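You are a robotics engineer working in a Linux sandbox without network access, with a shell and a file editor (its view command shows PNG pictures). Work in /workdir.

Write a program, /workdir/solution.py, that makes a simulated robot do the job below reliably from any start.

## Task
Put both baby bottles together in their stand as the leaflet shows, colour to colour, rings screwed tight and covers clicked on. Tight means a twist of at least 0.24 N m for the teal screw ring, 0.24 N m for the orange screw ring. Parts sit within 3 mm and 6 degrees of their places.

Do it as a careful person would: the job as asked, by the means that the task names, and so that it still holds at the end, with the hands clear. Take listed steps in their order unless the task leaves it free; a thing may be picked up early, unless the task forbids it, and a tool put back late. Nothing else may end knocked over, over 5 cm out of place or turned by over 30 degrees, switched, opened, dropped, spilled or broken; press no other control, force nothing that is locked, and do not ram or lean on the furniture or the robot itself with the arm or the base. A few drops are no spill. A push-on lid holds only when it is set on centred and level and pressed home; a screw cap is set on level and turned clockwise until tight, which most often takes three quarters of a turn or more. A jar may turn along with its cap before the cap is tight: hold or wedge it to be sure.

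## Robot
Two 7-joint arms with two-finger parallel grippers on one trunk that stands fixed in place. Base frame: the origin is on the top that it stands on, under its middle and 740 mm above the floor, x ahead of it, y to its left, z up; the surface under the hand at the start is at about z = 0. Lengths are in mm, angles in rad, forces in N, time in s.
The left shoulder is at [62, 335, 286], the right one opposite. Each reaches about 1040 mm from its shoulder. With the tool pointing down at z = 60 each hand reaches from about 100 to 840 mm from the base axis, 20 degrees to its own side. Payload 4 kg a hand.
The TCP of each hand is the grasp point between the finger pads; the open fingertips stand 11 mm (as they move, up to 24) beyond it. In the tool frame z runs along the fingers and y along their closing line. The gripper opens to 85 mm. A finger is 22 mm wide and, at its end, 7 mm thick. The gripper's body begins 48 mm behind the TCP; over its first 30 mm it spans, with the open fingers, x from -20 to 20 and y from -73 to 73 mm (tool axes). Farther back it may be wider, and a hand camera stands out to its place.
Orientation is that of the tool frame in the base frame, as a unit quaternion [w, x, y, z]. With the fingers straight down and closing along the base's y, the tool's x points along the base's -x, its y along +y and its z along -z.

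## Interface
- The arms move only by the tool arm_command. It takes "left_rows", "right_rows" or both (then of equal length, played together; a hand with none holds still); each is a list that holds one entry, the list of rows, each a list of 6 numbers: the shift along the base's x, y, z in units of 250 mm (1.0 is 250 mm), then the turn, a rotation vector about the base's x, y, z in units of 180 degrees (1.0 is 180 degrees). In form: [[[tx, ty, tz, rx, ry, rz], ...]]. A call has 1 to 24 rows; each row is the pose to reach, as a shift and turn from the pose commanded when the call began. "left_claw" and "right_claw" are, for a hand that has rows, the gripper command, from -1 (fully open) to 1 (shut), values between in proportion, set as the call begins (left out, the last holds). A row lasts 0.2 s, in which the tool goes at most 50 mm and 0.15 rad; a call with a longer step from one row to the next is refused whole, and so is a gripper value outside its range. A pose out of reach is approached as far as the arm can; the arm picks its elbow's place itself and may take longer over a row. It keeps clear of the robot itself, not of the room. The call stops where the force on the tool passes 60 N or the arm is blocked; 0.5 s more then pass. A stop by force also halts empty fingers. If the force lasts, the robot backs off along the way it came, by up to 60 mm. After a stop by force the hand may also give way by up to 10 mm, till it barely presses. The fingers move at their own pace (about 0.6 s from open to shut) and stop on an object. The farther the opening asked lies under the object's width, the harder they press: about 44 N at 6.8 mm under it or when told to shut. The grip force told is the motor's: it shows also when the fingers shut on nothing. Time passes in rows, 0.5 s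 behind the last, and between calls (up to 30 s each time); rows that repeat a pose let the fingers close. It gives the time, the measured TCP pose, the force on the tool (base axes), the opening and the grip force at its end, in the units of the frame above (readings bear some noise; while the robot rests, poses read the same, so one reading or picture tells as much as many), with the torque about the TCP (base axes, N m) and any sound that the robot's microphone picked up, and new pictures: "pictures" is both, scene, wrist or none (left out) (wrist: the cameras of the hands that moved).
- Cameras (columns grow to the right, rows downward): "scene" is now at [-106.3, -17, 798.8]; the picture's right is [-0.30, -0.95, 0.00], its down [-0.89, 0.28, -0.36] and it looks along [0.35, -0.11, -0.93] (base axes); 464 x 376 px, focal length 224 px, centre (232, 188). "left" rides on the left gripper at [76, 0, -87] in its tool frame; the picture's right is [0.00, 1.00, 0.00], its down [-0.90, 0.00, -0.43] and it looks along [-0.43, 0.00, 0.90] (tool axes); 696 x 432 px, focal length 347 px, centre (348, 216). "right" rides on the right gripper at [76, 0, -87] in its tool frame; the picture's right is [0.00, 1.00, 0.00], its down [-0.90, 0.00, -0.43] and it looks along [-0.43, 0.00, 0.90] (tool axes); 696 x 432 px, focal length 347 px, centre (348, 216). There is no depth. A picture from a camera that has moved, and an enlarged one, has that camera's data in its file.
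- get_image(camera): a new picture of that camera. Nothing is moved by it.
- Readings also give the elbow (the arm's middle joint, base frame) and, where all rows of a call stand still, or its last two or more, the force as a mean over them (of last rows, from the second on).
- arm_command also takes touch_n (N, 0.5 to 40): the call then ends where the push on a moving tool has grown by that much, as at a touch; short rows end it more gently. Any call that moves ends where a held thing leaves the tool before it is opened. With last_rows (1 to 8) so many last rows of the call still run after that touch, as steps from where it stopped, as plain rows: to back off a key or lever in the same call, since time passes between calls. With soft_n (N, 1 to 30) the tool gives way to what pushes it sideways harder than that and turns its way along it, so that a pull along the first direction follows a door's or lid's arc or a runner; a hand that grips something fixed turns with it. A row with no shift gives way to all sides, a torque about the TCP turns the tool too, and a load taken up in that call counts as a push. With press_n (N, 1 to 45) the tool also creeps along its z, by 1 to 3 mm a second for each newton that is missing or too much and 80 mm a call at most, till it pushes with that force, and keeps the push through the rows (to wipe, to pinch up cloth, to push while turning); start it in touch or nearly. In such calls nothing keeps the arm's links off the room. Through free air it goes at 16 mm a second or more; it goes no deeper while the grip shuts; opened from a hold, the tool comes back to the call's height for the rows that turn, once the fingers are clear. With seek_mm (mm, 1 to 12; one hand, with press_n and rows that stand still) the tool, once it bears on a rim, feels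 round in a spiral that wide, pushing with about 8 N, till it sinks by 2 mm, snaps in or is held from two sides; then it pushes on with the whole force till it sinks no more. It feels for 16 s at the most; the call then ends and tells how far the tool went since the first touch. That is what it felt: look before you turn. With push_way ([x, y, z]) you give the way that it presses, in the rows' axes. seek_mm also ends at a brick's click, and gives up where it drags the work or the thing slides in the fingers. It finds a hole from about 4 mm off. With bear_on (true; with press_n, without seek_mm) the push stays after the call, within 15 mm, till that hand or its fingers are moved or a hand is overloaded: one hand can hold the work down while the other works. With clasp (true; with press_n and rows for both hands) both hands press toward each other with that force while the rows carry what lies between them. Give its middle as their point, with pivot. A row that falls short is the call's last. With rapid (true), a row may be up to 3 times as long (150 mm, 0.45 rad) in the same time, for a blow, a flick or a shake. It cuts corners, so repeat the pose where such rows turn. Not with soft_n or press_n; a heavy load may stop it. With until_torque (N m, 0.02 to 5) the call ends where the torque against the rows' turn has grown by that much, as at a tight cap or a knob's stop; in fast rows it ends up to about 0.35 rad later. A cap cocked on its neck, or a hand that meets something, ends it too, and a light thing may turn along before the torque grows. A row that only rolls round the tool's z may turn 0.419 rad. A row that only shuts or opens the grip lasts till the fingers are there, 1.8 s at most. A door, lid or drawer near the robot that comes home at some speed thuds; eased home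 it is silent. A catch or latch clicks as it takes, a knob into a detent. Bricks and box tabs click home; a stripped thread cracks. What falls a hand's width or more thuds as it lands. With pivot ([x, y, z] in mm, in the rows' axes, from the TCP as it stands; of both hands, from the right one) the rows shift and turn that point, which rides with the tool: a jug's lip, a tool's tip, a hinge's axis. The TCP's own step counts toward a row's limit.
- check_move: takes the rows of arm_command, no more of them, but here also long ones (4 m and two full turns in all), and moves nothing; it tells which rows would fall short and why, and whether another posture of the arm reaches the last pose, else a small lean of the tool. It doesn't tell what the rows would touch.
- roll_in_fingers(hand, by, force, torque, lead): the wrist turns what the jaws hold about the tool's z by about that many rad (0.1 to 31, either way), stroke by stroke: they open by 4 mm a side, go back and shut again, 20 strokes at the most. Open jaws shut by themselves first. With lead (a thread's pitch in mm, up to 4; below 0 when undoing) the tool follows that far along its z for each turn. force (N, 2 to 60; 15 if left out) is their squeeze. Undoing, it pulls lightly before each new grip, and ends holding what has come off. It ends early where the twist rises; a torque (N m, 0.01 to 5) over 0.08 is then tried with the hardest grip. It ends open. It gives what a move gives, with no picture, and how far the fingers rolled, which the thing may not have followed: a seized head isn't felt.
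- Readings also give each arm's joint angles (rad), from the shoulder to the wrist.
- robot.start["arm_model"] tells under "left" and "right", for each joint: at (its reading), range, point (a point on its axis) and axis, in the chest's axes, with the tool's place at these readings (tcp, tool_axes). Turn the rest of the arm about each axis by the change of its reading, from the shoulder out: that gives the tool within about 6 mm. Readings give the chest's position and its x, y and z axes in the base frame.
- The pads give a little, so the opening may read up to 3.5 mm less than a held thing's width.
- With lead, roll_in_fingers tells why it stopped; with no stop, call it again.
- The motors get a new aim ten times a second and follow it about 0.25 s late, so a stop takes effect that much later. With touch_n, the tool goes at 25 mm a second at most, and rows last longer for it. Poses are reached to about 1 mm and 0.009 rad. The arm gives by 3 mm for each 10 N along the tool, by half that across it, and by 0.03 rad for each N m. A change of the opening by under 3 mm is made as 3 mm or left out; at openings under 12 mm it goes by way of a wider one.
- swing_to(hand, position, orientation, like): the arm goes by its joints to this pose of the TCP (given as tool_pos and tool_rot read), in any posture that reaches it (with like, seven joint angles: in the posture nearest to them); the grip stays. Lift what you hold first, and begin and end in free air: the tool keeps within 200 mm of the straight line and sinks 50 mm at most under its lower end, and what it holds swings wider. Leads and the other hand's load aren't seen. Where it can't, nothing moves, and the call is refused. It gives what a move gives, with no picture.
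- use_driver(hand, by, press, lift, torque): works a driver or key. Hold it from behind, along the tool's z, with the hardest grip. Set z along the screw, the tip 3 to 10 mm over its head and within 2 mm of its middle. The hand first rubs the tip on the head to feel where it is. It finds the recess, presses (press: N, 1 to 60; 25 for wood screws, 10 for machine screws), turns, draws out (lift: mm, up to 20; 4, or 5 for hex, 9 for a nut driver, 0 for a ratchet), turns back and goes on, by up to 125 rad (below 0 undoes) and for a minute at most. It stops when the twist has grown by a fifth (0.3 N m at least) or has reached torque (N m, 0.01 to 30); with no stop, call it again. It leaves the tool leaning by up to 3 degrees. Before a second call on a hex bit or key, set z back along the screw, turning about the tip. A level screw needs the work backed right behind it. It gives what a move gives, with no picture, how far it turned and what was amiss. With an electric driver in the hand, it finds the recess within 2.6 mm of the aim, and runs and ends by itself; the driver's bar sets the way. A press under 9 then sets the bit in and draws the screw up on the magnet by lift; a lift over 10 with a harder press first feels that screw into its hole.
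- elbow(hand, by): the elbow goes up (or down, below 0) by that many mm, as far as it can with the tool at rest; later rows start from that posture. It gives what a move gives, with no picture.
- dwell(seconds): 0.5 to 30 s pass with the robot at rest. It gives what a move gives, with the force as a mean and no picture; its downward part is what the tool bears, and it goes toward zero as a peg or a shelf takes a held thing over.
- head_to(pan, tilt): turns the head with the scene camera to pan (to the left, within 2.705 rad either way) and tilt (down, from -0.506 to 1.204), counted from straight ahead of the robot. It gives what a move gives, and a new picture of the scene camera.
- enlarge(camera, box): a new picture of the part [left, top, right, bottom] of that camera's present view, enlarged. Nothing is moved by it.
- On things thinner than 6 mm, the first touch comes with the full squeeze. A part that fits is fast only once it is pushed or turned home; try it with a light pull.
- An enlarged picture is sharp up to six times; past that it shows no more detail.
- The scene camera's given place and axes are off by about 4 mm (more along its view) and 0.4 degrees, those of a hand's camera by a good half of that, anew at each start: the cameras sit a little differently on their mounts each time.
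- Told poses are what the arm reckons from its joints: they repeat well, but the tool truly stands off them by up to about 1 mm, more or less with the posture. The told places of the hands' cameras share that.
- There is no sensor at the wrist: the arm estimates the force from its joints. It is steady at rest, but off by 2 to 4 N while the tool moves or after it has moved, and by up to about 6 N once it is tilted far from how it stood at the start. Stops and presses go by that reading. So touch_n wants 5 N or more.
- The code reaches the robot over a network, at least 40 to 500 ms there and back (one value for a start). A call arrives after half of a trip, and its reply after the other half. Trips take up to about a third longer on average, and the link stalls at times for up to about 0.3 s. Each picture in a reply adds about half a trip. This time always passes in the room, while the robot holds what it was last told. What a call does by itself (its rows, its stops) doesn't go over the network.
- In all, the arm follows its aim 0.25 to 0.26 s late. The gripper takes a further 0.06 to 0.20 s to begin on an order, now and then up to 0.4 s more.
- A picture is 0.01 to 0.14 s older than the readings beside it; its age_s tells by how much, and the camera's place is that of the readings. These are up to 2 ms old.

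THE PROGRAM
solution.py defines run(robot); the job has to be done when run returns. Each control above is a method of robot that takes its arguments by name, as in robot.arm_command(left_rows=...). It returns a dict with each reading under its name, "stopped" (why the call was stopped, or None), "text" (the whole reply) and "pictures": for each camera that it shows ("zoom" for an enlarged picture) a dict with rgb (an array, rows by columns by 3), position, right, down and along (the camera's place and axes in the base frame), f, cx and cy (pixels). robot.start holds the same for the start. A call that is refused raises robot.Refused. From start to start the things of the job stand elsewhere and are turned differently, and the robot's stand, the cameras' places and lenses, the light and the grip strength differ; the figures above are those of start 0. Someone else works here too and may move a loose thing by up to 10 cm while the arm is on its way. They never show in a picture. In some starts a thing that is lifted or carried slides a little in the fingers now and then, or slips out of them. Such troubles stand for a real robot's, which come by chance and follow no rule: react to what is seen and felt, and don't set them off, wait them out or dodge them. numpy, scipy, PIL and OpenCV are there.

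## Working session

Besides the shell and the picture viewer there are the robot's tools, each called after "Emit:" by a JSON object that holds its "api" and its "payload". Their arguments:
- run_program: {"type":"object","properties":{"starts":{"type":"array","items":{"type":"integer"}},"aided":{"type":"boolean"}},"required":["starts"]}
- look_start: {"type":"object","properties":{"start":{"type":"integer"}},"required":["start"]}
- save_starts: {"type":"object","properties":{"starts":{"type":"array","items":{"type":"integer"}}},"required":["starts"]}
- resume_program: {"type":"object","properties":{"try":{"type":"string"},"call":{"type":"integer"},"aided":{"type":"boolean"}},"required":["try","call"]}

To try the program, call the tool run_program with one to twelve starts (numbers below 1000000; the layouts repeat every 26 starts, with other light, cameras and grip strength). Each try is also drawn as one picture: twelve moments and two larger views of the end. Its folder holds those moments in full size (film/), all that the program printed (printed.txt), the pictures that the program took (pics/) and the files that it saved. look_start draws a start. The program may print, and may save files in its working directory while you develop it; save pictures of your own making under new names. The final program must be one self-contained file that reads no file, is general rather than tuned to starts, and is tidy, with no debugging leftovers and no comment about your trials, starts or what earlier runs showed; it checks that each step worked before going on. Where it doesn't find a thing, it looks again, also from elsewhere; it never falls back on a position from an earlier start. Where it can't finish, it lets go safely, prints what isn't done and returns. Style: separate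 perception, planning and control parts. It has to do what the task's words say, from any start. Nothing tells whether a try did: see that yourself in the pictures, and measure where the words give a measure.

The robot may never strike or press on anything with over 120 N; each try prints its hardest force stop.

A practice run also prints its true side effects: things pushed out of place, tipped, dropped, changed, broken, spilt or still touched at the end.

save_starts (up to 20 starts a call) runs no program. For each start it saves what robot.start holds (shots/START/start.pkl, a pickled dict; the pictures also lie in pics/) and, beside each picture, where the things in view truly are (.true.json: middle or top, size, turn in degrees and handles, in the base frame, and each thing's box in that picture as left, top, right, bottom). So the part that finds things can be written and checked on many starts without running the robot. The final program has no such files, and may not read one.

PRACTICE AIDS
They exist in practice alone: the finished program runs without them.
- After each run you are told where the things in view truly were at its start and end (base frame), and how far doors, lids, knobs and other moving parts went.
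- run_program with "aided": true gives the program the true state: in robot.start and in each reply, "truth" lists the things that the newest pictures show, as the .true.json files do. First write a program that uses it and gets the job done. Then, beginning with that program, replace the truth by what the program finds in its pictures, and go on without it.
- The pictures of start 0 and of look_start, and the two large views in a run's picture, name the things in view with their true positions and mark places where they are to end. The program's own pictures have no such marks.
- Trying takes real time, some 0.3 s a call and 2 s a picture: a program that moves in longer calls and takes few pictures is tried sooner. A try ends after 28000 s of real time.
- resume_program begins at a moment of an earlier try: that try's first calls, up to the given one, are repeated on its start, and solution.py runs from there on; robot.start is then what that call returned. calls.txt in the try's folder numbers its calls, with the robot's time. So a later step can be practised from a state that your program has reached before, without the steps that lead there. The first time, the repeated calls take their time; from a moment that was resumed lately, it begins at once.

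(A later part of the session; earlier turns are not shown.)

```bash
cd /workdir; sed -n 272,290p src/c_perception.py; echo -------; sed -n 1,330p src/d_planning.py
```

```text
    best = max(gain((x, y, 0)) for x in range(-400, 401, 50) for y in (-300, -240, -180, 180, 240, 300))
    for step in (24, 12, 12, 6):
        best = max(gain(place) for place in best[1] + box((-step, 0, step), (-step, 0, step), (-step / 200, 0, step / 200)))
    return best[2]


class TableMap:
    """The table top as a view shows it from near enough, in its contrast to the bare wood."""
    STEP = 4

    def __init__(self, view, table, known):
        x, y = np.meshgrid(*(np.arange(-length / 2 + 10, length / 2 - 10, self.STEP) for length in TABLE))
        self.view, self.points = view, apply(table.pose, np.stack([x, y, 0 * x], axis=-1))
        pixels, ranges = view.project(self.points), np.linalg.norm(self.points - view.eye, axis=-1)
        self.open = (ranges < 2.3 * min(view.f, view.eye[2])) & in_sight(view, view.free(known), pixels)
        colour = view.read(view.colour, pixels)
        self.wood = np.median(colour[self.open], axis=0) if self.open.any() else ORIGIN
        self.contrast = colour - self.wood
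-------
# ======================================================================================================================
# Planning: arm model, clearance, paths and grasps
# ======================================================================================================================

DOWN = frame(ORIGIN, np.diag([-1.0, 1, -1]))  # the fingers straight down
SPINS = np.linspace(0, 2 * np.pi, 24, endpoint=False)
HOVER = 70  # how far the hand stands back to look at what it is about to reach for
SWEEP = 0.24  # how far a ring is turned in one stroke while the other hand holds the bottle


class ArmModel:
    """Kinematics of one arm, for many postures at once."""

    def __init__(self, model, chest):
        rot, shift, points, axes = np.eye(3), np.array(chest, float), [], []
        for at, point, axis in zip(model["at"], np.array(model["point"]), unit(model["axis"])):
            points.append(rot @ point + shift)
            axes.append(rot @ axis)
            back = rot_about(axis, -at)
            shift = shift + rot @ (point - back @ point)
            rot = rot @ back
        self.points, self.axes = np.array(points), np.array(axes)
        self.tcp = rot @ model["tcp"] + shift
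        self.tool = Rotation.from_matrix(rot @ np.array(model["tool_axes"]).T).as_matrix()
        self.low, self.high = np.array(model["range"]).T
        self.signs = np.sign(self.axes.sum(axis=1))
        self.shoulder = np.r_[self.points[0, :2], self.points[1, 2]]
        self.upper, self.fore, self.hand = np.diff(np.r_[self.points[[1, 3, 5], 2], self.tcp[2]])

    def forward(self, q):
        """The tool poses, and a point on each joint's axis with that axis."""
        q = np.atleast_2d(q)
        rot, shift = np.tile(np.eye(3), (len(q), 1, 1)), np.zeros((len(q), 3))
        points, axes = np.empty((len(q), 7, 3)), np.empty((len(q), 7, 3))
        for j in range(7):
            points[:, j] = rot @ self.points[j] + shift
            axes[:, j] = rot @ self.axes[j]
            rot = rot @ rot_about(self.axes[j], q[:, j])
            shift = points[:, j] - rot @ self.points[j]
        return frame(rot @ self.tcp + shift, rot @ self.tool), points, axes

    def follow(self, q, goal, rounds=4):
        """The postures next to q that reach the goals, and by how much they miss them."""
        q = np.array(np.atleast_2d(q))
        for left in range(rounds, -1, -1):
            tool, points, axes = self.forward(q)
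            twist = np.cross(tool[:, :3, :3], goal[..., :3, :3], axis=-2).sum(axis=-1) / 2
            miss = np.c_[goal[..., :3, 3] - tool[:, :3, 3], 300 * twist]
            if left:
                jac = np.concatenate([np.cross(axes, tool[:, None, :3, 3] - points), 300 * axes], axis=2)
                gram = jac.transpose(0, 2, 1) @ jac + 60 * np.eye(6)
                q += np.clip((jac @ np.linalg.solve(gram, miss[..., None]))[..., 0], -0.3, 0.3)
        return q, np.linalg.norm(miss, axis=1)

    def postures(self, goals, swivels=(0, -0.45, 0.45, -0.9, 0.9)):
        """Postures that reach the goals with the elbow swivelled out of its highest place; with each its goal's index."""
        line = goals[:, :3, 3] - self.hand * goals[:, :3, 2] - self.shoulder
        far = np.linalg.norm(line, axis=1)
        bend = np.arccos(np.clip((far**2 - self.upper**2 - self.fore**2) / (2 * self.upper * self.fore), -1, 1))
        near = np.flatnonzero((bend > 0.2) & (bend < self.high[3]))
        index, swivel, back, flip = (g.ravel() for g in np.meshgrid(near, swivels, (1, -1), (1, -1), indexing="ij"))
        line, far, bend = line[index], far[index], bend[index]
        out = unit(line)
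        up = unit(Z - out[:, 2:] * out)
        lift = np.arcsin(self.fore * np.sin(bend) / far)[:, None]
        side = np.cos(swivel)[:, None] * up + np.sin(swivel)[:, None] * np.cross(out, up)
        upper = np.cos(lift) * out + np.sin(lift) * side
        q1, q2 = np.arctan2(back * upper[:, 1], back * upper[:, 0]), back * np.arccos(np.clip(upper[:, 2], -1, 1))
        rot = rot_about(Z, q1) @ rot_about(Y, q2)
        fore = np.einsum("nji,nj->ni", rot, line - self.upper * upper)
        q3 = np.arctan2(fore[:, 1], fore[:, 0])
        m = (rot @ rot_about(Z, q3) @ rot_about(Y, bend)).transpose(0, 2, 1) @ goals[index, :3, :3] @ self.tool.T
        q5, q6 = np.arctan2(flip * m[:, 1, 2], flip * m[:, 0, 2]), flip * np.arccos(np.clip(m[:, 2, 2], -1, 1))
        q7 = np.arctan2(flip * m[:, 2, 1], -flip * m[:, 2, 0])
        q = np.c_[q1, q2, q3, bend, q5, q6, q7] * self.signs
        keep = (self.room(q) > 0.03) & (np.abs(q1) < 2.4) & (np.abs(q3) < 2.2)
        index = index[keep]
        q, miss = self.follow(q[keep], goals[index])
        return index[miss < 1], q[miss < 1]

    def room(self, q):
        """The least angle that any joint has left to its end."""
        return np.minimum(q - self.low, self.high - q).min(axis=-1)

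    def awkwardness(self, q):
        """Grows near the joints' ends and near postures in which a straight move needs fast joints."""
        def under(limit, value):
            return np.maximum(0, 1 - value / limit)
        return 3 * under(0.45, self.room(q)) + 2 * under(0.7, q[:, 3]) + 2 * under(0.45, np.abs(q[:, 5]))

    def balls(self, q, hand):
        """Centres and radii of balls that cover the upper arm (4), the forearm (5) and the given hand."""
        tool, points, _ = self.forward(q)
        shoulder, elbow, wrist = (points[:, j, None] for j in (1, 3, 5))
        upper = shoulder + np.array([0.3, 0.53, 0.77, 1])[:, None] * (elbow - shoulder)
        fore = elbow + np.linspace(0.2, 1, 5)[:, None] * (wrist - elbow)
        centres = np.concatenate([upper, fore, apply(tool, hand[:, :3])], axis=1)
        return centres, np.r_[56, 56, 56, 63, 54, 52, 50, 50, 55, hand[:, 3]]

    def pieces(self, q):
        """Convex pieces that cover the arm, from its column to the fingertips."""
        centres, radii = self.balls(q, np.array([(0, 0, -250, 48), (0, 0, -140, 60), (0, 0, -80, 80), (0, 0, 0, 55.0)]))
        return sleeve(np.r_[[self.shoulder * (1, 1, 0), self.shoulder], centres[0]], np.r_[55, 55, radii])


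class Solid:
    """A convex obstacle, with the gap that close work needs from it and the gap that a path should keep."""

    def __init__(self, points, radius=0.0, rot=np.eye(3), need=3.0, wish=35.0):
        self.normals = DIRECTIONS @ rot.T
        self.offsets = (points @ self.normals.T).max(axis=0) + radius
        self.centre = (points.min(axis=0) + points.max(axis=0)) / 2
        self.size = np.linalg.norm(points - self.centre, axis=1).max() + radius
        self.need, self.wish = need, wish

    @classmethod
    def rod(cls, start, end, radius, need):
        return cls(np.array([start, end], float), radius, along(start, np.subtract(end, start))[:3, :3], need, need + 20)

    def gaps(self, centres, radii):
        offset = centres - self.centre
        gaps = np.sqrt(np.einsum("nsi,nsi->ns", offset, offset)) - self.size - radii
        rows, columns = np.nonzero(gaps < self.wish + 10)
        gaps[rows, columns] = (centres[rows, columns] @ self.normals.T - self.offsets).max(axis=1) - radii[columns]
        return gaps.min(axis=1)


@dataclass
class Wall:
    """All that lies beyond a plane."""
    normal: np.ndarray
    offset: float
    need: float
    wish: float

    def gaps(self, centres, radii):
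        return (self.offset - centres @ self.normal - radii).min(axis=1)


MAST = [Solid(lathe((52, 0), (52, 35)), need=10, wish=30), Solid(box((-130, 72), (-30, 30), (35, 115)), need=12),
        Solid.rod((0, 0, 100), (-150, 0, 700), 28, 25), Solid.rod((-150, 0, 800), (-150, 0, 830), 110, 25)]


def hand_balls(width, load=None):
    """Balls that cover the hand, and points of the load, which is a thing whose pose is in the tool frame."""
    balls = gripper_pieces(width)
    if load:
        points = np.concatenate(load.pieces())[::8]
        balls.append(np.c_[points, np.zeros(len(points))])
    return np.concatenate(balls)


class Space:
    """The free space of one arm."""

    def __init__(self, arm, world, other, other_q, close=(), absent=()):
        """The hand may brush the things in close; those in absent are left out."""
        self.arm = arm
        self.solids = [Wall(-Z, 0, 0.3, 170 if world.missing() else 120)] + MAST
        self.solids += [Wall(normal, offset, 5, 25) for normal, offset, walled in world.edges if walled]
        for thing in world.things:
            if thing not in absent:
                need = -2.5 if thing in close else 12 if thing.kind == "leaflet" else 3
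                self.solids += [Solid(piece, rot=thing.pose[:3, :3], need=need) for piece in thing.pieces()]
        self.column = Solid.rod(arm.shoulder * (1, 1, 0), arm.shoulder, 55, 12)
        self.solids.append(Solid.rod(other.shoulder * (1, 1, 0), other.shoulder, 60, 15))
        tool, points, _ = (value[0] for value in other.forward(other_q))
        joints = [other.shoulder, points[3], points[5], backed(tool, 195)[:3, 3]]
        self.solids += [Solid.rod(a, b, radius, 15) for a, b, radius in zip(joints, joints[1:], (62, 56, 50))]
        *fingers, body = gripper_pieces(66)
        self.solids += [Solid(apply(tool, group[:, :3]), group[:, 3].max(), tool[:3, :3], 6, 20)
                        for group in fingers + list(body[:, None])]
        self.need = np.array([solid.need for solid in self.solids] + [self.column.need, 12])
        self.wish = np.array([solid.wish for solid in self.solids] + [self.column.wish, 30])

    def gaps(self, q, hand):
        """For each posture, the gaps to all obstacles and to the arm itself."""
        centres, radii = self.arm.balls(q, hand)
        own = np.linalg.norm(centres[:, :3, None] - centres[:, None, 9:], axis=3) - radii[:3, None] - radii[9:]
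        gaps = [solid.gaps(centres, radii) for solid in self.solids]
        return np.stack(gaps + [self.column.gaps(centres[:, 5:], radii[5:]), own.min(axis=(1, 2))], axis=1)

    def spare(self, q, hand):
        """The least gap beyond what is needed, the table aside, or below 0 where the arm meets something."""
        spare = self.gaps(q, hand) - self.need
        return np.where(spare[:, 0] < 0, spare[:, 0], spare[:, 1:].min(axis=1))

    def hand_fits(self, tools, hand):
        centres = apply(tools, hand[:, :3])
        return np.all([solid.gaps(centres, hand[:, 3]) > solid.need for solid in self.solids], axis=0)

    def track(self, q, starts, goals, hand):
        """Follows straight moves of the tool. Gives the last postures and a cost, which is infinite where it fails."""
        q, cost = q.copy(), np.zeros(len(q))
        shift = goals[:, :3, 3] - starts[:, :3, 3]
        steps = int(np.linalg.norm(shift, axis=1).max(initial=0) // 36) + 1
        for step in range(1, steps + 1):
            live = np.flatnonzero(np.isfinite(cost))
            after, miss = self.arm.follow(q[live], moved(goals[live], shift[live] * (step / steps - 1)), 3)
            smooth = (miss < 1.5) & (np.abs(after - q[live]).max(axis=1, initial=0) < 0.45)
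            cost[live] = np.maximum(cost[live], np.where(smooth, self.cost(after, hand), np.inf))
            q[live] = after
        return q, cost

    def cost(self, q, hand):
        spare = self.spare(q, hand)
        cost = self.arm.awkwardness(q) + 2 * np.maximum(0, 1 - spare / 15)
        return np.where((spare > 0) & (self.arm.room(q) > 0.07), cost, np.inf)

    def options(self, tools, hand, ways):
        """Postures at the tool poses from which each way, a list of (poses, hand), can be followed.

        Gives the index of the pose, the cost, and the postures at the end of each way."""
        fits = np.flatnonzero(self.hand_fits(tools, hand))
        index, q = self.arm.postures(tools[fits])
        index, ends = fits[index], []
        cost = self.cost(q, hand)
        for way in ways:
            starts, end = tools, q
            for goals, way_hand in way:
                keep = np.isfinite(cost)
                index, cost, q, end, ends = index[keep], cost[keep], q[keep], end[keep], [e[keep] for e in ends]
                end, way_cost = self.track(end, starts[index], goals[index], way_hand)
                cost, starts = np.maximum(cost, way_cost), goals
            ends.append(end)
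        keep = np.isfinite(cost)
        cost = cost + 0.3 * np.abs(q[:, 2])
        return index[keep], cost[keep], [end[keep] for end in ends]

    def path(self, start, goal, hand, rng):
        """Postures between which the joints can move in straight lines from start to goal, or None."""
        at_ends = self.gaps(np.array([start, goal]), hand).min(axis=0)
        for wish in (self.wish, (self.wish + self.need) / 2):
            limit = np.minimum(wish, at_ends - np.clip(0.25 * (at_ends - self.need), 1.5, None))

            def advance(a, b):
                """The farthest free posture on the line from a to b."""
                steps = np.linspace(a, b, int(np.abs(b - a) @ (40, 40, 30, 30, 18, 18, 6) / 1.5) + 2)
                blocked = np.flatnonzero((self.gaps(steps[1:], hand) < limit).any(axis=1))
                return steps[blocked[0]] if len(blocked) else b

            way = self.connect(start, goal, advance, rng)
            if way:
                return self.shorten(way, advance, rng)
        return None

    def connect(self, start, goal, advance, rng):
        """Grows a tree of postures from each end until the two meet."""
        if advance(start, goal) is goal:
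            return [start, goal]
        trees = [[start]], [[goal]]
        for attempt in range(250):
            own, other = trees[attempt % 2], trees[1 - attempt % 2]
            aim = start + rng.random() * (goal - start) + rng.normal(0, 0.3 + attempt / 200, 7)
            aim[1] *= rng.random()
            aim = np.clip(aim, self.arm.low + 0.15, self.arm.high - 0.15)
            branch = min(own, key=lambda b: np.abs(b[-1] - aim).sum())
            new = branch[-1] + 0.85 * (advance(branch[-1], aim) - branch[-1])
            if np.abs(new - branch[-1]).max() > 0.05:
                own.append(branch + [new])
                meet = min(other, key=lambda b: np.abs(b[-1] - new).sum())
                if advance(meet[-1], new) is new:
                    way = own[-1] + meet[::-1]
                    return way if own is trees[0] else way[::-1]
        return None

    def shorten(self, way, advance, rng):
        def free(a, b):
            return advance(a, b) is b
        for _ in range(12):
            for i in range(len(way) - 2, 0, -1):
                before, after = way[i - 1], way[i + 1]
                nearer = way[i] + (before + rng.random() * (after - before) - way[i]) * rng.uniform(0.2, 0.6, 7)
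                if free(before, after):
                    del way[i]
                elif free(before, nearer) and free(nearer, after):
                    way[i] = nearer
        return [q for a, b in zip(way, way[1:]) for q in self.split(a, b)]

    def split(self, a, b):
        """Cuts a joint move into swings in which the tool keeps near a straight line."""
        places = self.arm.forward(np.linspace(a, b, 13))[0][:, :3, 3]
        stray = np.linalg.norm(places - np.linspace(places[0], places[-1], 13), axis=1).max()
        if stray < 130 and places[:, 2].min() > places[[0, -1], 2].min() - 25:
            return [b]
        return self.split(a, (a + b) / 2) + self.split((a + b) / 2, b)


@dataclass
class Grasp:
    side: str
    tool: np.ndarray  # the tool's pose in the part's frame, as the part lies
    hold: np.ndarray  # the part's pose in the tool frame, once it is held
    opening: float
    squeeze: float
    posture: np.ndarray = None  # at the hover pose
    lifted: np.ndarray = None  # the posture after the lift
    lift: float = 0.0
    cost: float = 0.0
    key: tuple = ()
    shove: np.ndarray = None  # a shift over the table that takes the place of the lift


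@dataclass
class Reach:
    side: str
    poses: list  # of the tool, from outside to the grasp
    outside: np.ndarray  # the posture at the first pose
    there: np.ndarray  # and at the last
    cost: float


def pinch(height, width, lean, spin=0.0, depth=5):
    """The tool's pose in a part's frame, with the lowest point of the pads at the given height."""
    corner = (11 - depth) * np.clip(-lean / 0.45, -1, 1)
    drop = depth * np.cos(lean) + (11 - abs(corner)) * abs(np.sin(lean))
    return frame((height + drop) * Z) @ turn(Z, spin) @ turn(Y, lean) @ DOWN @ frame([-corner, 0, depth - finger_tip(width)])


def release_pose(seat, kind, hold):
    """Where a held part is let go: on its seat, but for a vent as far above it as keeps the fingers off the rim."""
    tips = apply(seat @ np.linalg.inv(hold), box((-11, 11), (0,), (finger_tip(FITTINGS[kind].width),)))
    return moved(seat, max(0, RIM + 1.5 - tips[:, 2].min()) * Z) if kind == "vent" else seat


def lays(kind, hold):
    """The poses at the origin in which a part so held can be laid on the table, the best first."""
    leans = np.linspace(-1.3, 1.3, 131)
    poses = turn(Y, leans) @ DOWN @ hold
    misses = [np.abs(np.arccos(np.clip(poses[:, 2, 2], -1, 1)) - rest) + 0.03 * np.abs(leans) for rest in RESTS[kind]]
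```

```bash
cd /workdir; sed -n 331,610p src/d_planning.py; cat src/e_control.py
```

```text
    return [resting(kind, poses[np.argmin(miss)]) for miss in misses if miss.min() < 0.15]


class Planner:
    """Chooses hands, grasps and postures. It moves nothing."""

    def __init__(self, arms, world, postures):
        self.arms, self.world, self.postures = arms, world, postures
        self.rng = np.random.default_rng(1)
        self.failed = set()  # keys of grasps that the robot could not carry out

    def other(self, side):
        return next(name for name in self.arms if name != side)

    def space(self, side, other_q=None, **kinds):
        other = self.other(side)
        other_q = self.postures(other) if other_q is None else other_q
        return Space(self.arms[side], self.world, self.arms[other], other_q, **kinds)

    def free_space(self, side, **kinds):
        """The space of an arm while the other one rests."""
        return self.space(side, self.rest(self.other(side)), **kinds)

    def rest(self, side):
        """A raised posture that is out of the other arm's way and out of the head camera's view."""
        arm = self.arms[side]
        q = np.array([[swing, 0.05, 0, 0.9, 0, 0.5, 0] for swing in (0, 0.3, -0.3, 0.6, -0.6)]) * arm.signs
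        centres, radii = arm.balls(q, hand_balls(85))
        gaps = [Wall(normal, offset, 0, 0).gaps(centres[:, 4:], radii[4:]) for normal, offset, walled in self.world.edges if walled]
        q = q[np.argmax(np.min(gaps + [np.full(len(q), 30)], axis=0))]
        q[6] = self.postures(side)[6]
        return q

    def effort(self, side, q):
        return 0.35 * np.abs(q - self.postures(side)).max(axis=-1)

    def lookouts(self, side, point, stand_off):
        """Postures in which a hand points at a place on the table, with their costs, the best first."""
        for lean in (0, 0.45, 0.9):
            tools = frame(point * (1, 1, 0)) @ turn(Z, SPINS) @ turn(Y, lean) @ DOWN @ frame(-stand_off * Z)
            _, cost, (q,) = self.free_space(side).options(tools, hand_balls(85), [[]])
            if len(q):
                return sorted(zip(cost + self.effort(side, q) + 3 * lean, q), key=lambda option: option[0])
        return []

    def lookout(self, point):
        """An arm and a posture in which its camera has a place on the table well in view, or None."""
        found = [(cost, side, q) for side in self.arms for cost, q in self.lookouts(side, point, 250)[:1]]
        return min(found, key=lambda option: option[0])[1:] if found else None

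    def roll_overs(self, side):
        """Crisp things, each with postures in which the hand points at it and which differ by a roll of the wrist."""
        found, space = [], self.free_space(side)
        for thing in self.world.all("ring") + self.world.all("teat"):
            for cost, q in self.lookouts(side, thing.middle(), 145)[:1]:
                rolled = np.c_[np.tile(q[:6], (21, 1)), np.linspace(2, -2, 21) * (1 if q[6] > 0 else -1)]
                if space.spare(rolled, hand_balls(85)).min() > 12:
                    found.append((cost + 100 * (thing.kind != "ring"), thing, rolled[::10]))
        return [option[1:] for option in sorted(found, key=lambda option: option[0])]

    def ways_to_grip(self, part):
        """Groups of grasps from which the part can be mounted; within a group they differ by a spin about its axis."""
        fit = FITTINGS[part.kind]
        for rank, lean in enumerate(fit.leans):
            tools = np.array([pinch(fit.grip_at, fit.width, lean, spin, fit.depth) for spin in SPINS])
            level = np.abs((part.pose @ tools)[:, 2, 1])
            yield lean, tools, np.linalg.inv(tools[0]), 0.45 * rank + 6 * level, fit.width + 20, fit.squeeze

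    def ways_to_fetch(self, part):
        """Groups of grasps that are only good for moving a tipped part over the table. A vent is taken by its tube,
        which the closing fingers swing into line; all else by its belly."""
        if part.kind == "vent" and tilt_of(part.pose) > 1:
            skews = np.linspace(-1, 1, 15)
            for lean, spin in [(0, 0), (0.5, 0)] + [(lean, np.pi) for lean in (0, 0.5, 0.8, 1.0, 1.12)]:
                tools = self.astride(part, 40, 2, 7, lean, spin + skews)
                hold = np.linalg.inv(part.pose @ tools[len(skews) // 2]) @ part.pose
                yield (lean, spin), tools, hold, 1 + lean + 4 * np.abs(skews), 48, 2
        elif tilt_of(part.pose) > 1:
            height, width = BELLIES[part.kind]
            for lean in np.outer((0.8, 1.2, 1.6, 2.0, 2.4, 2.8), (1, -1)).ravel():
                tools = frame(height * Z) @ turn(Z, SPINS) @ turn(Y, lean) @ DOWN @ frame((7 - finger_tip(width)) * Z)
                axes = (part.pose @ tools)[:, 2]
                yield ("belly", lean), tools, np.linalg.inv(tools[0]), 3 + axes[:, 2] + 6 * np.abs(axes[:, 1]), width + 16, width - 5

    def astride(self, part, out, height, width, lean, skews):
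        """Tool poses in a lying vent's frame, at a distance out from its tip and skewed to it about the vertical."""
        heading = np.arctan2(part.pose[1, 2], part.pose[0, 2])
        place = apply(part.pose, out * Z[None])[0] * (1, 1, 0)
        return np.linalg.inv(part.pose) @ frame(place) @ [pinch(height, width, lean, heading + skew) for skew in skews]

    def shove(self, part):
        """For a lying vent that no grasp reaches: a move of the open hand that rolls its head round its tip, or None."""
        skews = np.array([-0.8, -0.6, -0.4, 0.4, 0.6, 0.8])
        ways = [(("shove", lean), self.astride(part, 92, 10, 38, lean, skews), None, lean + np.abs(skews), 58, 58)
                for lean in (0.8, 1.0, 1.12) if part.kind == "vent" and tilt_of(part.pose) > 1]
        grasps = [grasp for side in self.arms for group in self.picks(side, part, ways) for grasp in group]
        for grasp in sorted(grasps, key=lambda grasp: grasp.cost):
            tool, head = part.pose @ grasp.tool, 92 * part.pose[:3, 2] * (1, 1, 0)
            shift = rot_about(Z, 0.8 * skews[grasp.key[3]]) @ head - head
            grasp.shove = shift + 9 * np.sign(shift @ tool[:3, 1]) * tool[:3, 1]
            if self.free_space(grasp.side, absent=[part]).hand_fits(moved(tool, grasp.shove)[None], hand_balls(58))[0]:
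                return grasp
        return None

    def picks(self, side, part, ways, count=40):
        """For each group of grasps, those that the arm can reach and lift from, the best first."""
        space = self.free_space(side, close=[part] + self.world.mounted(part.well or ""))
        for name, tools, hold, costs, opening, squeeze in ways:
            world_tools, hand = part.pose @ tools, hand_balls(opening)
            for lift in (max(110, 50 + FITTINGS[part.kind].entry), 60)[:1 if part.well else 2]:
                index, cost, (hover, lifted) = space.options(
                    world_tools, hand, [[(backed(world_tools, HOVER), hand)], [(moved(world_tools, lift * Z), hand)]])
                if len(index):
                    break
            cost = cost + costs[index] + self.effort(side, hover)
            grasps = [Grasp(side, tools[index[i]], hold, opening, squeeze, hover[i], lifted[i], lift, cost[i],
                            (part, side, name, index[i])) for i in np.argsort(cost)]
            grasps = [grasp for grasp in grasps if grasp.key not in self.failed][:count]
            if grasps:
                yield grasps

    def places(self, side, part, hold, goal, entry, well=None):
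        """Ways to set a held part down at the goal, turned at will about the vertical.

        Gives the tool poses, their costs and the postures from which the hand looks before it goes down."""
        space = self.free_space(side, close=self.world.mounted(well or ""), absent=[part])
        width = FITTINGS[part.kind].width
        hand, loaded = hand_balls(width + 14), hand_balls(width, Thing(part.kind, hold))
        tools = frame(goal[:3, 3]) @ turn(Z, SPINS) @ frame(ORIGIN, goal[:3, :3]) @ np.linalg.inv(hold)
        above = moved(tools, (entry + 12) * Z)
        index, cost, (look,) = space.options(tools, hand, [[(above, hand), (backed(above, HOVER), loaded)]])
        return tools[index], cost, look

    def mountings(self, side, part, hold, well):
        seat = self.world.seat(part.kind, well)
        goal = release_pose(seat, part.kind, hold)
        return self.places(side, part, hold, goal, FITTINGS[part.kind].entry - distance(goal, seat), well)

    def direct(self, part, well):
        """The best grasp with which one arm can both take the part and mount it, or None."""
        best = None
        for side in self.arms:
            idle = 0.8 * (np.abs(self.postures(side) - self.rest(side)).max() < 0.2)
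            ways = (way for way in self.ways_to_grip(part) if not best or way[3].min() + idle < best.cost - 1)
            for grasps in self.picks(side, part, ways):
                _, costs, looks = self.mountings(side, part, grasps[0].hold, well)
                for grasp in grasps if len(costs) else ():
                    grasp.cost += idle + (costs + 0.35 * np.abs(looks - grasp.lifted).max(axis=1)).min()
                    best = grasp if not best or grasp.cost < best.cost else best
        return best

    def free_spots(self, part, side):
        """Clear places on the table for the part, the handiest first."""
        spots = np.array([(x, y, 0.0) for x in range(120, 800, 30) for y in range(-600, 601, 30)])
        solids = self.free_space(side, absent=[part]).solids[1:]
        clear = np.min([solid.gaps(spots[:, None] + 20 * Z, np.zeros(1)) for solid in solids]
                       + [offset - spots @ normal - 40 for normal, offset, _ in self.world.edges], axis=0)
        reach = np.array([np.linalg.norm((spots - arm.shoulder)[:, :2], axis=1) for arm in self.arms.values()])
        cost = np.abs(reach - 430).max(axis=0) / 100 + np.maximum(0, 110 - clear) / 15 + self.rng.random(len(spots))
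        return spots[clear > 60][np.argsort(cost[clear > 60])]

    def set_down(self, side, part, hold, well=None):
        """A place on the table for a held part; with a well, one from which it can be mounted there.

        Gives the tool pose and the posture above it, or None."""
        for lying in lays(part.kind, hold):
            middle = replace(part, pose=lying).middle() * (1, 1, 0)
            for spot in self.free_spots(part, side)[:8]:
                goal = moved(lying, spot - middle)
                pivot = frame(np.linalg.inv(goal)[:3] @ np.r_[spot, 1])
                tools, costs, looks = self.places(side, part, hold @ pivot, goal @ pivot, 30)
                for i in np.argsort(costs + self.effort(side, looks))[:12:4]:
                    before, part.pose = part.pose, tools[i] @ hold
                    good = not well or self.direct(part, well)
                    part.pose = before
                    if good:
                        return tools[i], looks[i]
        return None

    def relay(self, part, well):
        """A grasp with which the part can be moved to a handier place, or None."""
        ways = list(self.ways_to_grip(part)) + list(self.ways_to_fetch(part))
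        grasps = [group[0] for side in self.arms for group in self.picks(side, part, ways)]
        for grasp in sorted(grasps, key=lambda g: g.cost)[:10]:
            if self.set_down(grasp.side, part, grasp.hold, well):
                return grasp
        return self.shove(part)

    def slide(self, thing, shift):
        """A grasp with which an upright thing is slid over the table by the shift, or None."""
        ways = list(self.ways_to_grip(thing))
        for grasp in sorted((group[0] for side in self.arms for group in self.picks(side, thing, ways)), key=lambda g: g.cost):
            space, tool = self.free_space(grasp.side, absent=[thing]), (thing.pose @ grasp.tool)[None]
            hand = hand_balls(grasp.opening, Thing(thing.kind, np.linalg.inv(moved(tool[0], -Z)) @ thing.pose))
            if len(space.options(tool, hand, [[(moved(tool, shift), hand), (backed(moved(tool, shift), HOVER), hand)]])[0]):
                return replace(grasp, shove=shift + 0.5 * Z)
        return None

    def make_room(self, part, well):
        """A neighbour that keeps the hands from a part, with a grasp that slides it aside a little; or None."""
        def takeable():
            return self.direct(part, well) or self.relay(part, well)

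        others = [thing for thing in self.world.things if thing is not part and thing.kind in FITTINGS
                  and not thing.well and thing.home is None and tilt_of(thing.pose) < 0.1]
        for thing in sorted(others, key=lambda thing: distance(thing.pose, part.pose))[:3]:
            home, shifts = thing.pose, circle(40, 0, count=8)
            thing.pose = moved(home, 2000 * Z)
            grasp = takeable()
            if grasp:
                way = (part.pose @ grasp.tool)[:3, 2]
                off_line = np.abs(np.cross(home[:3, 3] + shifts - part.middle(), way)[:, 2])
            for shift in shifts[np.argsort(-off_line)[:5]] if grasp else ():
                thing.pose = moved(home, shift)
                good, thing.pose = takeable(), home
                slide = good and self.slide(thing, shift)
                if slide:
                    return slide, thing
            thing.pose = home
        return None

    def from_above(self, thing, height, width, opening, leans):
        """The ways to bring the fingertips straight down to a height on a mounted thing, the best first.

        Gives the side, the tool pose and the posture above it."""
        hand, found = hand_balls(opening), []
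        for lean, lift in ((lean, lift) for lift in (50, 25, 12) for lean in leans):
            tools = frame(thing.pose[:3, 3]) @ np.array([pinch(height, width, lean, spin) for spin in SPINS])
            for side in self.arms:
                space = self.free_space(side, close=self.world.mounted(thing.well))
                index, cost, (above,) = space.options(tools, hand, [[(moved(tools, lift * Z), hand)]])
                found += zip(cost + self.effort(side, above) + 3 * lean - lift / 25, [side] * len(index), tools[index], above)
        return [option[1:] for option in sorted(found, key=lambda option: option[0])]

    def free_roll(self, side, q, well):
        """How far the wrist can roll from q, against the clock and with it, as seen from above."""
        arm, angles = self.arms[side], np.arange(0, 5.6, 0.1)
        space = self.free_space(side, close=self.world.mounted(well))
        clockwise = -np.sign(arm.forward(q)[2][0, 6, 2])
        free = []
        for way in (-clockwise, clockwise):
            rolled = q + np.outer(way * angles, np.eye(7)[6])
            good = (space.spare(rolled, hand_balls(64)) > 0) & (np.abs(rolled[:, 6]) < max(2.65, abs(q[6]) + 0.01))
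            free.append(angles[max(0, np.argmin(np.r_[good, False]) - 1)])
        return free

    def reaches(self, side, space, thing, leans, tools, sweep):
        """Ways in to grasps of a mounted thing, from which the hand can also turn it clockwise by the sweep."""
        centre, hand = frame(thing.pose[:3, 3]), hand_balls(70)
        tools = centre @ (turn(Z, SPINS) @ tools[:, None]).reshape(-1, 4, 4)
        near = backed(tools, 62)
        far, swept = moved(near, 50 * Z), centre @ turn(Z, -sweep) @ np.linalg.inv(centre) @ tools
        index, cost, (there, _, outside) = space.options(tools, hand, [[], [(swept, hand)], [(near, hand), (far, hand)]])
        cost = cost + self.effort(side, outside) + 1.5 * np.abs(np.repeat(leans, len(SPINS)) - leans[0])[index]
        return [Reach(side, [far[i], near[i], tools[i]], *rest) for i, *rest in zip(index, outside, there, cost)]

    def twisting(self, bottle, ring):
        """Ways for one hand to hold a mounted bottle from the side, and for the other to twist its ring; or None."""
        fit, stack = FITTINGS["ring"], self.world.mounted(ring.well)
        flat, steep = (1.5, 1.3, 1.1, 0.9, -1.1, -0.9), (0, 0.4, -0.4, 0.8, 1.2)
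        on_bottle = frame(56 * Z) @ turn(Y, flat) @ DOWN @ frame(-6 * Z)
        on_ring = np.array([pinch(fit.grip_at, fit.width, lean) for lean in steep])
        holds = [hold for side in self.arms
                 for hold in self.reaches(side, self.free_space(side, close=[bottle]), bottle, flat, on_bottle, 0)]
        pairs, tried = [], []
        for hold in sorted(holds, key=lambda hold: hold.cost + self.rng.random()):
            if not any(hold.side == other.side and np.allclose(hold.poses[0], other.poses[0]) for other in tried):
                tried.append(hold)
                side = self.other(hold.side)
                twists = self.reaches(side, self.space(side, hold.there, close=stack), ring, steep, on_ring, SWEEP)
                pairs += [(hold, twist) for twist in twists]
            if pairs and len(tried) >= 4:
                break
        return min(pairs, key=lambda pair: pair[0].cost + pair[1].cost + 0.5 * self.rng.random(), default=None)
# ======================================================================================================================
# Control
# ======================================================================================================================


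class Trouble(Exception):
    """A step did not work out. The job looks again and goes on from what it sees."""


class Refusal(Trouble):
    """The robot did not take a call on, and nothing has moved."""


class Link:
    """The robot's controls, with its latest readings and what its microphone picked up."""

    def __init__(self, robot):
        self.robot, self.readings, self.heard = robot, dict(robot.start), []

    def call(self, control, **arguments):
        try:
            reply = getattr(self.robot, control)(**arguments)
        except self.robot.Refused as refusal:
            raise Refusal(f"{control} was refused: {refusal}") from refusal
        self.readings.update(reply)
        self.heard += [str(reply["heard"])] if reply.get("heard") else []
        return reply

    def picture(self, camera, window=None):
        if window is None:
            return self.call("get_image", camera=camera)["pictures"][camera]
        return self.call("enlarge", camera=camera, box=[int(edge) for edge in window])["pictures"]["zoom"]


class Hand:
    """Moves one arm and its fingers."""

    def __init__(self, link, side, arm):
        self.link, self.side, self.arm = link, side, arm
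        self.load = None  # the thing in the fingers
        self.hold = None  # its pose in the tool frame

    def reading(self, name):
        return np.array(self.link.readings[f"{self.side}_{name}"], float)

    @property
    def pose(self):
        return frame(self.reading("tool_pos"), Rotation.from_quat(np.roll(self.reading("tool_rot"), -1)).as_matrix())

    @property
    def joints(self):
        return self.reading("joint angles")

    @property
    def width(self):
        return float(self.reading("width"))

    @property
    def grips(self):
        return self.reading("grip_force") > 1.5 and self.width > 3

    def balls(self):
        return hand_balls(self.width, self.load and Thing(self.load.kind, self.hold))

    def command(self, shifts, turns, **options):
        """Plays rows of shifts and rotation vectors. Gives why they were stopped, or None."""
        rows = np.c_[np.asarray(shifts) / 250, np.asarray(turns) / np.pi].tolist()
        reply = self.link.call("arm_command", **{f"{self.side}_rows": [rows]}, **options)
        return reply["stopped"] if "touch_n" in options else self.checked(reply)

    def checked(self, reply):
        stopped = reply["stopped"]
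        if stopped and self.load and "left the tool" in stopped:
            raise Trouble(f"the {self.load} slipped out of the {self.side} hand")
        return stopped

    def glide(self, goal, step=30, touch=None):
        """Moves the tool in a straight line. With touch it ends early at that force, and says whether it did."""
        shift = goal[:3, 3] - self.pose[:3, 3]
        twist = Rotation.from_matrix(goal[:3, :3] @ self.pose[:3, :3].T).as_rotvec()
        count = int(max(np.linalg.norm(shift) / step, np.linalg.norm(twist) / 0.14)) + 1
        share = np.minimum(np.arange(1, min(count, 23) + 2) / count, 1)[:, None]
        stopped = self.command(share * shift, share * twist, **({"touch_n": touch} if touch else {}))
        if stopped and touch and "as much as was asked" in stopped:
            return True
        if stopped and "left the tool" not in stopped:
            raise Trouble(stopped)
        if stopped or count > 23 or 5 < distance(self.pose, goal) < 0.5 * np.linalg.norm(shift):
            return self.glide(goal, step, touch)
        if distance(self.pose, goal) > 5:
            raise Trouble(f"the {self.side} hand fell short by {distance(self.pose, goal):.0f} mm")
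        return False

    def settle(self, goal):
        """Moves to a pose and takes out what is left of the error."""
        for _ in range(2):
            if distance(self.pose, goal) > 0.5 or np.abs(self.pose - goal)[:3, :3].max() > 0.01:
                self.glide(goal)

    def swing(self, q, halvings=4):
        """Goes to a posture by the joints. A swing that is refused is made in two."""
        goal = self.arm.forward(q)[0][0]
        orientation = np.roll(Rotation.from_matrix(goal[:3, :3]).as_quat(), 1)
        try:
            stopped = self.checked(self.link.call("swing_to", hand=self.side, position=goal[:3, 3].tolist(),
                                                  orientation=orientation.tolist(), like=q.tolist()))
        except Refusal:
            if not halvings:
                raise
            self.swing((self.joints + q) / 2, halvings - 1)
            return self.swing(q, halvings - 1)
        if stopped or distance(self.pose, goal) > 15:
            raise Trouble(stopped or f"the {self.side} arm did not arrive")

    def grip(self, opening):
        """Drives the fingers to an opening, and waits until they stand."""
        for _ in range(3):
            before = self.width
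            self.command(np.zeros((3, 3)), np.zeros((3, 3)), **{f"{self.side}_claw": float(1 - opening / 42.5)})
            if abs(self.width - opening) < 0.5 or abs(self.width - before) < 0.4:
                break

    def press(self, force, rows=5):
        return self.command(np.zeros((rows, 3)), np.zeros((rows, 3)), press_n=force, push_way=[0, 0, -1])

    def screw(self, angle, force, centre):
        """Turns the tool clockwise about the vertical through centre while it presses down."""
        count = int(angle / 0.14) + 1
        share = np.arange(1, count + 1)[:, None] / count
        drift = np.clip((centre - self.pose[:3, 3]) * (1, 1, 0), -2, 2)
        return self.command(np.minimum(3 * share, 1) * drift, -share * angle * Z, press_n=force)

    def twist(self, angle, centre):
        """Turns the tool clockwise by a small angle about the vertical through centre."""
        return self.command([ORIGIN], [-angle * Z], pivot=((centre - self.pose[:3, 3]) * (1, 1, 0)).tolist())

    def torque(self, count):
        """The mean of some readings at rest of the clockwise torque on the tool, as seen from above."""
        return -np.mean([self.link.call("dwell", seconds=0.5)[f"{self.side}_torque"][2] for _ in range(count)])

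    def ease_off(self, force):
        """Rises after a press, which leaves the arm's aim below the tool."""
        self.command([(6 + 0.8 * force) * Z] * 2, np.zeros((2, 3)))
```

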